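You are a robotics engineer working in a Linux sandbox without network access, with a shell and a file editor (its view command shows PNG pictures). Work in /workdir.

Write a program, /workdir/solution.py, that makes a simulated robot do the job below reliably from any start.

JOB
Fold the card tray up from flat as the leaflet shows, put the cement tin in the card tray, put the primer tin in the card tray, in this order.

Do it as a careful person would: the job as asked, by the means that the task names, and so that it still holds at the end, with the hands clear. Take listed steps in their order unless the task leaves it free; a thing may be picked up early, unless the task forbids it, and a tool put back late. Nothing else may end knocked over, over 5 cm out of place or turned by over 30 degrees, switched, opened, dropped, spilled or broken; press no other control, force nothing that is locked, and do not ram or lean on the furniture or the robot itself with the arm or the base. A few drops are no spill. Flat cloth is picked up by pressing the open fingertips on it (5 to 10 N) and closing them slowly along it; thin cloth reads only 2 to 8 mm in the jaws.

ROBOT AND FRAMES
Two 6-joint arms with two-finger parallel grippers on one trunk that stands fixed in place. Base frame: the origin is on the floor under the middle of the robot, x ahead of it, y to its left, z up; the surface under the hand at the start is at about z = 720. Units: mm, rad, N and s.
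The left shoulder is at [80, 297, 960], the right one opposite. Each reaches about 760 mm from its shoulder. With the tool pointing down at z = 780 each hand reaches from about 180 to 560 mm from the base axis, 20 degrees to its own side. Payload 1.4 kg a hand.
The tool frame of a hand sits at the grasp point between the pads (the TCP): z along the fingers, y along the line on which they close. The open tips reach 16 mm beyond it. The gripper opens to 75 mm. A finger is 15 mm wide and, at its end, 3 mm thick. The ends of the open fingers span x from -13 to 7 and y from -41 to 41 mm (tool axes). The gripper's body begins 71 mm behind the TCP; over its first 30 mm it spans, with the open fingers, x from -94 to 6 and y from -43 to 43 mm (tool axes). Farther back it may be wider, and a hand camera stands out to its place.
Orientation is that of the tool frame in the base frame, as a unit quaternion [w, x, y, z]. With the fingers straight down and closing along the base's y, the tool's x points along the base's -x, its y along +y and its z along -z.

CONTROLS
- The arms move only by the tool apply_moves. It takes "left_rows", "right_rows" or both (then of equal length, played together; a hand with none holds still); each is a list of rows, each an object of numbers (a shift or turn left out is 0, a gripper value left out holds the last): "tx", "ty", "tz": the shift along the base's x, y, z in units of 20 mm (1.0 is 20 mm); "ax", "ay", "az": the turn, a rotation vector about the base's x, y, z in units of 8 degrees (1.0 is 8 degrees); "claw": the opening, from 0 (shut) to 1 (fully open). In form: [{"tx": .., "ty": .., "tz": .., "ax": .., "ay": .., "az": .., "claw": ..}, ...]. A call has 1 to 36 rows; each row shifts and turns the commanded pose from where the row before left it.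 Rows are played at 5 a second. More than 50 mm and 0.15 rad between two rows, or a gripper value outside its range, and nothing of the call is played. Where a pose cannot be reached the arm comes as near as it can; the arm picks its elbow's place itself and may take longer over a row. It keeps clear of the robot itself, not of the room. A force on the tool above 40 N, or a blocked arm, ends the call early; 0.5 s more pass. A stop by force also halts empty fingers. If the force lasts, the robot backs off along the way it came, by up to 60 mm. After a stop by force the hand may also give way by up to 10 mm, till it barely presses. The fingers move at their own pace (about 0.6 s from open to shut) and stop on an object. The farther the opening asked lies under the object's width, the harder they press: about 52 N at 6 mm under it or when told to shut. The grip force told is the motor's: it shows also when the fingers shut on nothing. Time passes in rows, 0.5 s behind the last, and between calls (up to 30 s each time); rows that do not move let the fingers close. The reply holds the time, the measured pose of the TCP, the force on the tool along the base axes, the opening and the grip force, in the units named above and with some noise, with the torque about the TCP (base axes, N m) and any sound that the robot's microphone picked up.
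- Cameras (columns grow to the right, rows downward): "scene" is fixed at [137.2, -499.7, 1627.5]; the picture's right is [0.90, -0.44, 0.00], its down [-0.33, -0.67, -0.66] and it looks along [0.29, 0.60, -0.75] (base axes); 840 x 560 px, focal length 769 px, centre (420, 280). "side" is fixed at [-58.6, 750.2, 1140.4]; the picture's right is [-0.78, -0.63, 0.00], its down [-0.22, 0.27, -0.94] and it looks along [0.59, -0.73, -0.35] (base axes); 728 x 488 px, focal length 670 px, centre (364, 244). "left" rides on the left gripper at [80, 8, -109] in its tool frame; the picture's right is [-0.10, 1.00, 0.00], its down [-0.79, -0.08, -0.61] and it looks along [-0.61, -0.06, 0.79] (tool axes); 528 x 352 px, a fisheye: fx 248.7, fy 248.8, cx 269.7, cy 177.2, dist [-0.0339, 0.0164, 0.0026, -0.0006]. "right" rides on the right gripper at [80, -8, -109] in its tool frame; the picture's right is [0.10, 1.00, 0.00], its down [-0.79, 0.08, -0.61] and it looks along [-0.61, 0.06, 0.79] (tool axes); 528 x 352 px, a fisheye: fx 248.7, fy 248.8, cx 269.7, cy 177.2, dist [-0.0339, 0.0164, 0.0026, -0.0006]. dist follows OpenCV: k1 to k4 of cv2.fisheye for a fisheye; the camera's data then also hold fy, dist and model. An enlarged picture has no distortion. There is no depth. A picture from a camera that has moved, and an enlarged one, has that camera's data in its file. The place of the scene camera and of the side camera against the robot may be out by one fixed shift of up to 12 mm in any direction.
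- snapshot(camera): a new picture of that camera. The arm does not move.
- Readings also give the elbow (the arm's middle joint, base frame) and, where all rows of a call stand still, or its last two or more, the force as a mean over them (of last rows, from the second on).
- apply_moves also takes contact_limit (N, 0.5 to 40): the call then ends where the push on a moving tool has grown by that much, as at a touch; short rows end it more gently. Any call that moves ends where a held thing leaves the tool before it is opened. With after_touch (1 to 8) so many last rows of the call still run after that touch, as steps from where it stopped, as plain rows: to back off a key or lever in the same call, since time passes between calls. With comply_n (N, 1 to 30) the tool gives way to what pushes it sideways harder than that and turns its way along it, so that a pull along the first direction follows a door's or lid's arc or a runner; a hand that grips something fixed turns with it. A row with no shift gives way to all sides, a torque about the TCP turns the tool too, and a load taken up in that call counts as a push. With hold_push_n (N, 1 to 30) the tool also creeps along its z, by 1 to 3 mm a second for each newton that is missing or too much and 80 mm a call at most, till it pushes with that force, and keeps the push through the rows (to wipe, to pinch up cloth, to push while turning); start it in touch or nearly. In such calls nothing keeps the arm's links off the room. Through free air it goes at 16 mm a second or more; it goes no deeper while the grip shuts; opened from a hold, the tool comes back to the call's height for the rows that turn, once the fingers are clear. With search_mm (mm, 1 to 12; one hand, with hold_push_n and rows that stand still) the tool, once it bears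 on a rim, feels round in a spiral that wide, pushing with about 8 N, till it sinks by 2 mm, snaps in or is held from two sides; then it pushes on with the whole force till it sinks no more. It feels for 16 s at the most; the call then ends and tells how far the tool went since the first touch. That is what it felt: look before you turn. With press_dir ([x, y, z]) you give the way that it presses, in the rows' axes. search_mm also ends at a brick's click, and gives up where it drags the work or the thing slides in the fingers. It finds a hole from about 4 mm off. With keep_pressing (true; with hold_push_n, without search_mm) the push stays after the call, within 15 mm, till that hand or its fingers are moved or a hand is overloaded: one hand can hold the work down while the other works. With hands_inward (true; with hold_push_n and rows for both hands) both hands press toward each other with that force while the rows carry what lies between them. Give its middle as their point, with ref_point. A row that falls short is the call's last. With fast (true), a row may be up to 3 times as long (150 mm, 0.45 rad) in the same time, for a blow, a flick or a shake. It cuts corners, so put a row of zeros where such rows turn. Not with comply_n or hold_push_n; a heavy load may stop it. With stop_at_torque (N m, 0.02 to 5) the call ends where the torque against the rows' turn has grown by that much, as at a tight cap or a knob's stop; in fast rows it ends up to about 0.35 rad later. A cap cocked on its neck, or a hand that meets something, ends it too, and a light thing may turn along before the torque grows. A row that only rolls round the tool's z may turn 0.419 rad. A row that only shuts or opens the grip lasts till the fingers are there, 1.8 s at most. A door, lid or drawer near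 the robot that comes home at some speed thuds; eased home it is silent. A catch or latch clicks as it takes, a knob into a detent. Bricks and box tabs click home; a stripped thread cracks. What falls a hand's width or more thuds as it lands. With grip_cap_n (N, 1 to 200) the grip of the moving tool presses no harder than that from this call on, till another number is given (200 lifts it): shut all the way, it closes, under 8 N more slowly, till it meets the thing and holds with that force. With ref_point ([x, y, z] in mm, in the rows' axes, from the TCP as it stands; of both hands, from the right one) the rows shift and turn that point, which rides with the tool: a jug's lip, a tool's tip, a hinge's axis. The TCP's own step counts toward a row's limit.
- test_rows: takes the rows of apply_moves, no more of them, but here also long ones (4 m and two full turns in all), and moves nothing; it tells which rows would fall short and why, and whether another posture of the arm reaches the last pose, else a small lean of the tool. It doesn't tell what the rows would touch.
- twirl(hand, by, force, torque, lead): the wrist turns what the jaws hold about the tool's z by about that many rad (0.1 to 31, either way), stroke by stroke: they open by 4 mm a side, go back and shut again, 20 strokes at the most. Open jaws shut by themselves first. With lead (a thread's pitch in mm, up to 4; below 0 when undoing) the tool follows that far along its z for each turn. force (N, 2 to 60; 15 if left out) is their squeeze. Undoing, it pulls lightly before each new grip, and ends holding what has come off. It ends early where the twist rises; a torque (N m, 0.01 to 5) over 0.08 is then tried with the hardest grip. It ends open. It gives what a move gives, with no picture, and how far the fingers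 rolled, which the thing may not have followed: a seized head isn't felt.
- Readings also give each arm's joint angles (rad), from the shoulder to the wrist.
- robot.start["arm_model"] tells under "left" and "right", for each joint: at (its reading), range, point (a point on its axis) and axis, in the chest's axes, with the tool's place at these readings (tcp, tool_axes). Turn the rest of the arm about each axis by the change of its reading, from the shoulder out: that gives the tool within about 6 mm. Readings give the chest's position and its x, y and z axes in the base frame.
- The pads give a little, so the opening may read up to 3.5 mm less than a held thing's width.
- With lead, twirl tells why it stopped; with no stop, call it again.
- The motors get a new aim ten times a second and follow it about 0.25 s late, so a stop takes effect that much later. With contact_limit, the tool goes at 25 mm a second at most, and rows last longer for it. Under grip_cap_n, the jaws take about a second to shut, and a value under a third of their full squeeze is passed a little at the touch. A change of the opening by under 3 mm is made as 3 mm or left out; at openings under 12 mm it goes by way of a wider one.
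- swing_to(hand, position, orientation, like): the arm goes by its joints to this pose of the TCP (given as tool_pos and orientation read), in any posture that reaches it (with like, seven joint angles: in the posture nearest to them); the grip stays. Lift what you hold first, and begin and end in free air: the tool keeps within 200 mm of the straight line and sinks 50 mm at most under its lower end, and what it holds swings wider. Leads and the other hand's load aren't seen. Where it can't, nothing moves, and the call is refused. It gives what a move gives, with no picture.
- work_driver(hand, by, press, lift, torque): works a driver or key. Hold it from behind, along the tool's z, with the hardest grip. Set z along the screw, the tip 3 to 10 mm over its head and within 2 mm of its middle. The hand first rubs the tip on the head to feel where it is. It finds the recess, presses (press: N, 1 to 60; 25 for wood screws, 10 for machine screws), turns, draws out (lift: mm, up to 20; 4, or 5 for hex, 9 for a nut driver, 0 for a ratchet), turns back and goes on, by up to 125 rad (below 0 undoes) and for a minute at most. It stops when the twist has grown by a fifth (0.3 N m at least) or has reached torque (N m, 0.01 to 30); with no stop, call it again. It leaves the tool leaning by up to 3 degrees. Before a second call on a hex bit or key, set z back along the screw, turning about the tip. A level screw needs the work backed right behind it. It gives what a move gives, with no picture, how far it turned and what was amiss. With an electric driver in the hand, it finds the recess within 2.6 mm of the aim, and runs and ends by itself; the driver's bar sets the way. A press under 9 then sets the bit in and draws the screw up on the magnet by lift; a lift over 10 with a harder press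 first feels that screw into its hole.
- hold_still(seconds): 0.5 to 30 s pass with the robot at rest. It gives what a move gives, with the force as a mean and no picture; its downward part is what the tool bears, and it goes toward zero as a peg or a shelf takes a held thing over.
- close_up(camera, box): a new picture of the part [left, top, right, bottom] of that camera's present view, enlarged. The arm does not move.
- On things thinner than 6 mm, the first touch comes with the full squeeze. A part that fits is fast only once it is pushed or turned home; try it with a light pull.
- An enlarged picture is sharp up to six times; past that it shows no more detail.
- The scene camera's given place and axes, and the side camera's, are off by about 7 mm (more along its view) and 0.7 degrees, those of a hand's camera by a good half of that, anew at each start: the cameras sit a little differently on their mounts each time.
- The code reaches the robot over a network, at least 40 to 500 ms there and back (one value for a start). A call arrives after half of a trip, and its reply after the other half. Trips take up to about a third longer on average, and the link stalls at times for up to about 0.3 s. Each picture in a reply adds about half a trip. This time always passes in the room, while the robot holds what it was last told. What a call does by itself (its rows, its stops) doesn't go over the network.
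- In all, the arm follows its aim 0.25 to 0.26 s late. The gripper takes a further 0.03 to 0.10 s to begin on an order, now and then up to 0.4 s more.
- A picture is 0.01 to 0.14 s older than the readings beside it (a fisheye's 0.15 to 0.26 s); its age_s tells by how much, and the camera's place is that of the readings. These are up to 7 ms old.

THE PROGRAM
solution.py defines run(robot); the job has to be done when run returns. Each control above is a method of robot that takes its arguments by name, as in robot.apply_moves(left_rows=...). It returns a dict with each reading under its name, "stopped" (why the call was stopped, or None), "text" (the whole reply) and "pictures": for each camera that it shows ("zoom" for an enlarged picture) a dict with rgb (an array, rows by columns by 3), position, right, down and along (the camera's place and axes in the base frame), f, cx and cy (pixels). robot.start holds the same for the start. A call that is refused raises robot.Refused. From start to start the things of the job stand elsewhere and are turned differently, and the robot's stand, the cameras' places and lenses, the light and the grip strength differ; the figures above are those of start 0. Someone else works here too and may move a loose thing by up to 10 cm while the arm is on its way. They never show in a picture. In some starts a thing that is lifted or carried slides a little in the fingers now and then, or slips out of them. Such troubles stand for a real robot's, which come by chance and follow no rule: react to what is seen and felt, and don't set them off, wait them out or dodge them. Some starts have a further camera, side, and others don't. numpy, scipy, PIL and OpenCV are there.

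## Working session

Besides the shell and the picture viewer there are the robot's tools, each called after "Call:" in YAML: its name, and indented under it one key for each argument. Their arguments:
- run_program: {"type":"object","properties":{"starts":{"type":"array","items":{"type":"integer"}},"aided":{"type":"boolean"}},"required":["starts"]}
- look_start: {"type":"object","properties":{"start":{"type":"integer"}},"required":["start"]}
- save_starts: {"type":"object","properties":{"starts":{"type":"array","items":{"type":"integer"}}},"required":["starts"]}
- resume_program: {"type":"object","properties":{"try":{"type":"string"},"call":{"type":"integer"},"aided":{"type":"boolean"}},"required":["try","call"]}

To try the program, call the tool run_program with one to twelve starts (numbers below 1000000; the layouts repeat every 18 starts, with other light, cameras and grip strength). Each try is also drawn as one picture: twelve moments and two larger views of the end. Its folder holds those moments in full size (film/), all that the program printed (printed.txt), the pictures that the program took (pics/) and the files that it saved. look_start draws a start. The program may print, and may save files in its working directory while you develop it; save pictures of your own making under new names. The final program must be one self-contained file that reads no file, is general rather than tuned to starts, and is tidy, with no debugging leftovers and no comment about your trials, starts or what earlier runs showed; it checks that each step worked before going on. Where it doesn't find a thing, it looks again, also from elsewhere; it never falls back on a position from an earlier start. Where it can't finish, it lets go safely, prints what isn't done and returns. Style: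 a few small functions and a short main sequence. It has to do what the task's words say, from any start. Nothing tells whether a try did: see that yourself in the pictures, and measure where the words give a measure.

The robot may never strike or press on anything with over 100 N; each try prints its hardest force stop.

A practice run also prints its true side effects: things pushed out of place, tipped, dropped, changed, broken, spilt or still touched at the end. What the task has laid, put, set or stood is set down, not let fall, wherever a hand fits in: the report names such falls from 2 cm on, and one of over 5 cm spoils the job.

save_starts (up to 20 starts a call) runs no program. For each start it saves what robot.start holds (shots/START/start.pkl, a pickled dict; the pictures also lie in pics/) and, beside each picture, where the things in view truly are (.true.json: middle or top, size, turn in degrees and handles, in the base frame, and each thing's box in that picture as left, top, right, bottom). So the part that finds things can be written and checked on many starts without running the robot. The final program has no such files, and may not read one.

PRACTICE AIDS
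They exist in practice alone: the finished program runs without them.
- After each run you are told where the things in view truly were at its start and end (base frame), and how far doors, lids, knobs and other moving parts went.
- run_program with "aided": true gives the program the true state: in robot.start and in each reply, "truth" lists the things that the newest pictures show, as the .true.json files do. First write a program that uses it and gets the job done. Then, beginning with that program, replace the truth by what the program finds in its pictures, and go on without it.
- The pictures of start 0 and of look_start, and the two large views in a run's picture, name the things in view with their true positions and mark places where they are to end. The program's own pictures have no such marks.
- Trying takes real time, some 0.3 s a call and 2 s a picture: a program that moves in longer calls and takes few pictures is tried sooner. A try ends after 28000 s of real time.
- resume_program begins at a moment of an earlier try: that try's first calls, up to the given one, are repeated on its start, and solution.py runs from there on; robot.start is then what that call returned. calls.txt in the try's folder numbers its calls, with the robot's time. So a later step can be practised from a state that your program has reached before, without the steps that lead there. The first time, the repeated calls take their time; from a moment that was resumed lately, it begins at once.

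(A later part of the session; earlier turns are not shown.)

```bash
cd /workdir && wc -l src/*.py && cat build.sh
```

```text
  148 src/a_geo.py
  223 src/b_vis.py
  281 src/c_arm.py
  536 src/d_steps.py
   83 src/hooks.py
 1271 total
#!/bin/bash
# build.sh final | build.sh [-c runs/X/ckN.pkl] ['python lines to append']
cd /workdir
python3 - "$@" <<'PY'
import sys, base64, re
a = sys.argv[1:]
s = '\n\n\n'.join(open(f'src/{n}.py').read().strip('\n') for n in ('a_geo', 'b_vis', 'c_arm', 'd_steps')) + '\n'
if a[:1] != ['final']:
    s += open('src/hooks.py').read()
    open('dev/core.py', 'w').write(s)
    if a[:1] == ['-c']:
        s += f"CK = ({re.search(r'ck([0-9]+)', a[1]).group(1)}, '{base64.b64encode(open(a[1], 'rb').read()).decode()}')\n"; a = a[2:]
    s += '\n'.join(a) + '\n'
open('solution.py', 'w').write(s)
PY
python3 -m py_compile solution.py; date
```

```bash
cd /workdir && cat src/a_geo.py src/c_arm.py
```

```text
"""Fold the card tray up from flat, then stand the cement tin and the primer tin in it.

Lengths are in mm, angles in degrees. The tray's own axes are u (along it, toward the robot's left),
v (across it, toward the robot) and h (up from the counter).
"""
from contextlib import suppress

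import cv2
import numpy as np
from scipy.spatial import ConvexHull
from scipy.spatial.transform import Rotation

X, Y, Z = np.eye(3)
TABLE, CARD = 720.0, 2.5


class Trouble(Exception):
    """A step did not go as planned."""


def check(condition, trouble):
    if not condition:
        raise Trouble(trouble)


# ---------------------------------------------------------------- geometry

def unit(v):
    v = np.asarray(v, float)
    return v / (np.linalg.norm(v, axis=-1, keepdims=True) + 1e-12)


def rot(axis, angle):
    return Rotation.from_rotvec(unit(axis) * np.radians(angle)).as_matrix()


def turn_of(R):
    return np.degrees(Rotation.from_matrix(R).as_rotvec())


def axes(z, x):
    """The orientation with this z axis whose x axis lies nearest to x."""
    z = unit(z)
    x = unit(x - z * (x @ z))
    return np.stack([x, np.cross(z, x), z], 1)


def pose(R=np.eye(3), p=(0, 0, 0)):
    T = np.eye(4)
    T[:3, :3], T[:3, 3] = R, p
    return T


def apply(T, points):
    return np.asarray(points, float) @ T[:3, :3].T + T[:3, 3]


def about(point, axis, angle):
    R = rot(axis, angle)
    return pose(R, point - R @ point)


def nudge(x):
    return pose(Rotation.from_rotvec(np.radians(x[3:6])).as_matrix(), x[:3])


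def up(T, height):
    return pose(p=(0, 0, height)) @ T


def back(T, distance):
    return T @ pose(p=(0, 0, -distance))


def on_table(x, y, turn):
    return pose(rot(Z, turn), (x, y, TABLE))


# ---------------------------------------------------------------- the card

def make_panels():
    """name: (parent, point on the hinge, hinge axis, outline in the flat blank, the outline's folded sides)"""
    panels = {'floor': (None, None, None, np.array([(1, -1), (1, 1), (-1, 1), (-1, -1)]) * (108.3, 51.5), None)}
    wall = np.array([(104.8, 51.5), (104.8, 99.8), (-104.8, 99.8), (-104.8, 51.5)])
    ear = np.array([(104.8, 54.8), (147.5, 54.8), (151.5, 58.6), (151.5, 81.3), (127, 96.2), (104.8, 97.6)])
    outer = np.array([(108.3, -53), (156.3, -53), (156.3, 53), (108.3, 53)])
    top = np.array([(156.3, -48.8), (163, -48.4), (163, 48.4), (156.3, 48.8)])
    inner = np.array([(163, -48.4), (208, -45.8), (208, -10), (211, -8), (211, 8), (208, 10), (208, 45.8), (163, 48.4)])
    for s in (1, -1):
        panels['wall', s] = ('floor', 51.5 * s * Y, s * X, wall * (1, s), (0, 2, 3))
    for e in (1, -1):
        for s in (1, -1):
            panels['ear', e, s] = (('wall', s), 104.8 * e * X, -e * Y, ear * (e, s), (5,))
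        panels['outer', e] = ('floor', 108.3 * e * X, -e * Y, outer * (e, 1), (1, 3))
        panels['top', e] = (('outer', e), 156.3 * e * X, -e * Y, top * (e, 1), (1, 3))
        panels['inner', e] = (('top', e), 163 * e * X, -e * Y, inner * (e, 1), (7,))
    return panels


def make_rim(outline, folded):
    """Points along a panel's outline: their places, tangents, outward directions, and whether the side is cut."""
    corners, rows = np.c_[outline, np.zeros(len(outline))], []
    for i, (a, b) in enumerate(zip(corners, np.roll(corners, -1, 0))):
        tangent, count = unit(b - a), int(np.linalg.norm(b - a) / 4)
        outward = np.cross(tangent, Z)
        outward *= np.sign(outward @ (a - corners.mean(0)))
        rows += [(a + (b - a) * (k + 0.5) / count, tangent, outward, i not in folded) for k in range(count)]
    return [np.array(column) for column in zip(*rows)]


PANELS = make_panels()
HINGES = list(PANELS)[1:]
RIMS = {name: make_rim(*PANELS[name][3:]) for name in HINGES}
HULLS = {name: ConvexHull(panel[3]).equations for name, panel in PANELS.items()}
FRONT, BACK = WALLS = ('wall', 1), ('wall', -1)
FLAP = [('outer', 1), ('top', 1), ('inner', 1)]
FLAP_SHAPES = [(0, 0, 0), (22, 8, 4), (48, 8, 4), (48, 27, 3), (50, 57, 10), (50, 55, 33), (50, 45, 60), (90, 88, 92)]


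def panel_poses(place, angles, lift=(0, 0, 0)):
    """The pose of each panel. A panel's own frame is that of the flat blank, with z = 0 inside the card."""
    poses = {'floor': up(on_table(*place), CARD / 2) @ nudge(np.r_[0, 0, lift, 0])}
    for name in HINGES:
        parent, point, axis = PANELS[name][:3]
        poses[name] = poses[parent] @ about(point, axis, angles.get(name, 0.0))
    return poses


def outlines(poses):
    """The outline of each panel in the base frame, finely divided."""
    for name, T in poses.items():
        corners = np.c_[PANELS[name][3], np.zeros(len(PANELS[name][3]))]
        yield apply(T, np.linspace(corners, np.roll(corners, -1, 0), 8, axis=1).reshape(-1, 3))


def nearest_panel(eye, points, poses, skip):
    """For the sight line through each point, the distance to the nearest other panel, the point's being 1."""
    nearest = np.full(len(points), np.inf)
    for name, T in poses.items():
        if name != skip:
            origin, way = (eye - T[:3, 3]) @ T[:3, :3], (points - eye) @ T[:3, :3]
            s = -origin[2] / np.where(np.abs(way[:, 2]) < 1e-9, 1e-9, way[:, 2])
            spot, hull = origin[:2] + way[:, :2] * s[:, None], HULLS[name]
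            inside = (spot @ hull[:, :2].T + hull[:, 2] < 0.5).all(1) & (s > 0)
            nearest = np.where(inside, np.minimum(nearest, s), nearest)
    return nearest


# ---------------------------------------------------------------- the arms

TIP = pose(p=(0, 0, 16))
STIFFNESS = np.array([80, 80, 80, 10, 10, 10.0])  # of the joints, in N m per rad
JOINTS = [0, 1, 3, 4, 5, 6]  # the readings of the six joints that move


class Chain:
    """Forward and inverse kinematics of one arm."""

    def __init__(self, start, name):
        model, chest = start['arm_model'][name], np.array(start['chest position'])
        self.at, self.limits = np.array(model['at'])[JOINTS], np.array(model['range'])[JOINTS]
        self.points, self.axes = np.array(model['point'])[JOINTS] + chest, unit(np.array(model['axis'])[JOINTS])
        self.tool = pose(Rotation.from_matrix(np.array(model['tool_axes']).T).as_matrix(), model['tcp'] + chest)

    def forward(self, q):
        """The tool's pose, and each joint's axis and a point on it."""
        T, directions, points = np.eye(4), [], []
        turns = Rotation.from_rotvec(self.axes * (q - self.at)[:, None]).as_matrix()
        for turn, axis, point in zip(turns, self.axes, self.points):
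            directions.append(T[:3, :3] @ axis)
            points.append(apply(T, point))
            T = T @ pose(turn, point - turn @ point)
        return T @ self.tool, np.array(directions), np.array(points)

    def inverse(self, goal, q, offset):
        """The joint angles near q that reach goal, within the limits shifted by offset; None if there are none."""
        for _ in range(60):
            T, directions, points = self.forward(q)
            miss = np.r_[(goal - T)[:3, 3] / 200, np.radians(turn_of(goal[:3, :3] @ T[:3, :3].T))]
            if np.abs(miss).max() < 2e-4:
                return q
            J = np.r_[np.cross(directions, T[:3, 3] - points).T / 200, directions.T]
            step = np.linalg.solve(J.T @ J + 2e-4 * np.eye(6), J.T @ miss)
            q = np.clip(q + step * min(1, 0.4 / np.abs(step).max()), *(self.limits.T + offset + [[0.03], [-0.03]]))
        return None


class Hand:
    """One arm. It takes and gives true poses of the fingertips' middle, allowing for the errors of its readings."""

    def __init__(self, world, name):
        self.world, self.name, self.chain = world, name, Chain(world.reply, name)
        self.command, self.seen_at, self.holding = self.read(), self.joints(), 0.0
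        self.mount = fit_mount(View(world.reply['pictures'][name]), self.read(), self.get('opening'))

    def get(self, key):
        return self.world.reply[f'{self.name}_{key}']

    def joints(self):
        return np.array(self.get('joint angles'))[JOINTS]

    def read(self):
        return pose(Rotation.from_quat(np.roll(self.get('orientation'), -1)).as_matrix(), self.get('tool_pos'))

    def tool(self, error):
        true = pose(p=error[6:]) @ self.chain.forward(self.joints() + np.radians(error[:6]))[0]
        return true @ np.linalg.inv(self.chain.forward(self.joints())[0]) @ self.read()

    def tip(self):
        return self.tool(self.world.x[ERROR[self.name]]) @ TIP

    def follow(self, tips, push=(0, 0, 0)):
        """The joint readings to ask for so that the fingertips pass these poses, as far as they are in reach."""
        error = self.world.x[ERROR[self.name]]
        offset, shift = np.radians(error[:6]), pose(p=-error[6:])
        q, commands = self.joints() + offset, []
        for tip in tips:
            goal = shift @ tip @ np.linalg.inv(TIP)
            q = self.chain.inverse(goal, q, offset)
            if q is None and not commands:
                q = self.chain.inverse(goal, self.chain.at * (1, 1, 1, 1, 1, 0), offset)
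            if q is None:
                break
            directions, points = self.chain.forward(q)[1:]
            commands.append(q - offset + np.cross(directions, (shift @ tip)[:3, 3] - points) @ push / 1000 / STIFFNESS)
        return commands

    def solve(self, tips, push=(0, 0, 0)):
        commands = self.follow(tips, push)
        if len(commands) < len(tips):
            raise Trouble(f'the {self.name} hand cannot reach {tips[len(commands)][:3, 3].round()}')
        return commands

    def reaches(self, *tips):
        return len(self.follow(tips)) == len(tips)

    def rows_to(self, goal, step, angle):
        shift, turn = (goal - self.command)[:3, 3], turn_of(goal[:3, :3] @ self.command[:3, :3].T)
        count = int(np.ceil(max(1, np.linalg.norm(shift) / step, np.linalg.norm(turn) / angle)))
        self.command = goal
        return [dict(zip(('tx', 'ty', 'tz', 'ax', 'ay', 'az'), (np.r_[shift / 20, turn / 8] / count).tolist()))] * count

    def rows(self, joints, step, angle):
        return [row for q in joints for row in self.rows_to(self.chain.forward(q)[0], step, angle)]

    def play(self, rows, opening=None, rest=0, **options):
        """Play rows. A stop, a pose out of reach and a lost grip are troubles; card that yields to the jaws is not."""
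        if opening is not None:
            rows = [dict(rows[0], claw=opening / 75)] + rows[1:]
        rows, hands = rows + [{}] * rest, self.world.hands.values()
        for first in range(0, len(rows), 36):
            reply = self.world.call('apply_moves', **{self.name + '_rows': rows[first:first + 36]}, **options)
            short = 'out of reach' in reply['text']
            for hand in hands if reply['stopped'] else [self] * short:
                hand.command = hand.read()
            for hand in hands:
                if hand.get('opening') < 0.5 * hand.holding:
                    hand.holding = 0.0
                    raise Trouble(f'the {hand.name} hand lost its grip')
            if short or reply['stopped'] and 'left the tool' not in reply['stopped']:
                raise Trouble(reply['stopped'] or f'the {self.name} hand fell short')
            if reply['stopped']:
                return

    def move(self, *tips, opening=None, rest=0, step=25, angle=7, push=(0, 0, 0)):
        self.play(self.rows(self.solve(tips, push), step, angle), opening, rest)

    def travel(self, tip, opening=None, rest=2):
        """Go to tip through free air, with all joints turning evenly."""
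        now, goal = self.joints(), self.solve([tip])[0]
        self.play(self.rows(np.linspace(now, goal, 2 + int(np.abs(goal - now).max() / 0.1))[1:], 40, 8.4), opening, rest)

    def settle(self, tip):
        """Go to tip in free air, and make up for the sag and friction of the joints."""
        self.move(tip, step=15, rest=1)
        goal, self.command = self.command, self.read()
        self.play(self.rows_to(goal, 10, 5), rest=1)

    def rise(self, height):
        """Draw back a little along the fingers and go up to this height, as well as the arm can."""
        if self.tip()[2, 3] < height:
            goal = back(self.read(), 20)
            self.play(self.rows_to(goal, 10, 5) + self.rows_to(up(goal, height - self.tip()[2, 3]), 20, 5), rest=1)

    def jaws(self, opening, force=200):
        self.play([{}], opening, rest=2, grip_cap_n=force)

    def pinch(self, width, force=60):
        """Shut the jaws, and check that they hold something about this thick."""
        self.jaws(0, force)
        if abs(self.get('opening') - width) > 1.1 + 0.08 * width:
            raise Trouble(f'the {self.name} jaws read {self.get("opening")} mm, not {width}')
        self.holding = width

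    def let_go(self, opening=36, rise=25, slant=0.0):
        """Take the load off the arm, open the jaws, and draw back along the fingers or aslant."""
        tip, self.holding = self.tip(), 0.0
        self.move(tip, opening=(opening + self.get('opening')) / 2, rest=2)
        near, mid, far = (tip @ pose(p=(-slant * d, 0, -d)) for d in (20, 35, 50))
        self.move(near, mid, up(far, rise), opening=opening, step=15)


# ---------------------------------------------------------------- what is known

PLACE, LIFT, ANGLES = slice(0, 3), slice(3, 6), slice(6, 18)
ERROR = {'left': slice(18, 27), 'right': slice(27, 36), 'scene': slice(36, 42), 'side': slice(42, 48)}
NEAR, WIDE = (12, 8, 5, 3, 2), (30, 20, 12, 8, 5, 3, 2)  # how far from the expected edges to look, in pixels


class World:
    """The card's place and hinge angles and the errors of arms and cameras, as a mean x and a covariance."""

    def __init__(self, robot):
        self.robot, self.reply, self.clicks, self.searches = robot, robot.start, 0, 0
        self.edge, self.tins, self.picked = None, {}, None
        arm, camera = [1.0, 1.5, 1.5, 4, 3, 3, 12, 12, 8], [8, 8, 8, 0.5, 0.5, 0.5]
        self.x = np.r_[450, 250, 90, np.zeros(45)]
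        self.cov = np.diag(np.r_[30, 30, 10, np.full(15, 0.01), arm, arm, camera, camera] ** 2)
        self.hands = {name: Hand(self, name) for name in ('left', 'right')}
        self.left, self.right = self.hands.values()
        self.fixed = [name for name in ('scene', 'side') if name in robot.start['pictures']]

    def call(self, control, **arguments):
        reply = getattr(self.robot, control)(**arguments)
        self.reply = reply if 'left_tool_pos' in reply else self.reply
        self.clicks += 'click' in reply['text']
        return reply

    def frame(self):
        return on_table(*self.x[PLACE])

    def place_at(self, frame):
        self.x[PLACE] = *frame[:2, 3], np.degrees(np.arctan2(frame[1, 0], frame[0, 0]))

    def angles(self, x=None):
        return dict(zip(HINGES, (self.x if x is None else x)[ANGLES]))

    def angle(self, hinge):
        return self.angles()[hinge]

    def poses(self, x=None, changed=()):
        x = self.x if x is None else x
        return panel_poses(x[PLACE], {**self.angles(x), **dict(changed)}, x[LIFT])

    def reset(self, part, value, sigma):
        index = np.arange(len(self.x))[part]
        self.x[index] = value
        self.cov[index, :] = self.cov[:, index] = 0
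        self.cov[index, index] = np.square(sigma)

    def expect(self, hinge, angle, sigma=3):
        self.reset([ANGLES.start + HINGES.index(hinge)], angle, sigma)

    def expect_all(self, hinges, angles, sigma):
        for hinge, angle in zip(hinges, angles):
            self.expect(hinge, angle, sigma)

    def loosen(self, shift, turn):
        self.cov[PLACE, PLACE] += np.diag(np.square([shift, shift, turn]))

    def flip(self):
        """Name the card's parts anew after it has been turned round."""
        order = np.arange(len(self.x))
        order[ANGLES] = [ANGLES.start + HINGES.index((name[0], *(-k for k in name[1:]))) for name in HINGES]
        self.x, self.cov = self.x[order], self.cov[np.ix_(order, order)]
        self.x[2] = (self.x[2] + 270) % 360 - 90

    def camera(self, name, view, x):
        if name in self.hands:
            return self.hands[name].tool(x[ERROR[name]]) @ self.hands[name].mount
        return view.given @ nudge(x[ERROR[name]])

    def view(self, name):
        view = View(self.call('snapshot', camera=name)['pictures'][name])
        view.T = self.camera(name, view, self.x)
        return view

    def fit(self, name, view, reaches):
        """Fit everything to the card's edges in a view of the camera name."""
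        if name in self.hands:
            hand = self.hands[name]
            moved, hand.seen_at = min(1.0, 0.1 + np.linalg.norm(hand.joints() - hand.seen_at)), hand.joints()
            self.cov[ERROR[name], ERROR[name]] += np.diag([0.04] * 6 + [1.0] * 3) * moved
        x, prior, steps = self.x.copy(), np.linalg.inv(self.cov), 0.01 * np.eye(len(self.x))
        view.T = self.camera(name, view, x)
        for reach in reaches:
            matches = rim_matches(view, self.poses(x), reach)
            if not matches:
                return
            edge, normal = (np.concatenate([match[k] for match in matches]) for k in (2, 3))

            def misses(poses, T):
                points = np.concatenate([apply(poses[panel], local) for panel, local, _, _ in matches])
                return ((view.pixels(points, T) - edge) * normal).sum(1)
            for _ in range(2):
                poses, jacobian = self.poses(x), np.zeros((len(edge), len(x)))
                miss = misses(poses, view.T)
                for i in range(ANGLES.stop):
                    jacobian[:, i] = (misses(self.poses(x + steps[i]), view.T) - miss) / 0.01
                for i in range(len(x))[ERROR[name]]:
                    jacobian[:, i] = (misses(poses, self.camera(name, view, x + steps[i])) - miss) / 0.01
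                H, g = robust_terms(miss, jacobian, reach / 3)
                x = x - np.linalg.solve(prior + H, prior @ (x - self.x) + g)
                view.T = self.camera(name, view, x)
        self.x, self.cov = x, np.linalg.inv(prior + H)

    def measure(self, view, hinge):
        """Find the angle of a long wall or an ear, or the shape of the left flap, with no guess to start from."""
        group, shapes = (FLAP, FLAP_SHAPES) if hinge in FLAP else ([hinge], np.arange(0, 98, 2)[:, None])

        def score(shape):
            poses = self.poses(changed=zip(group, shape))
            return (view.card * view.silhouette(poses)).sum() + 200 * flute_score(view, poses, hinge)
        shape = max(shapes, key=score)
        self.expect_all(group, shape, 1 if shape[0] == 0 or min(shape) > 85 and hinge in FLAP else 6)

    def look(self, name, reaches=NEAR, measure=()):
        """Take a picture and fit the card to it. It is a trouble if the card is not about where it should be."""
        before, view = (self.x.copy(), self.cov.copy()), self.view(name)
        for _ in range(2 if measure else 1):
            self.cov = before[1].copy()
            for hinge in measure:
                self.measure(view, hinge)
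            self.fit(name, view, reaches)
            reaches = (5, 3, 2)
        if agreement(view, self.poses()) < 0.5:
            self.x, self.cov = before
            raise Trouble('the card is not where it was')
        return view
```

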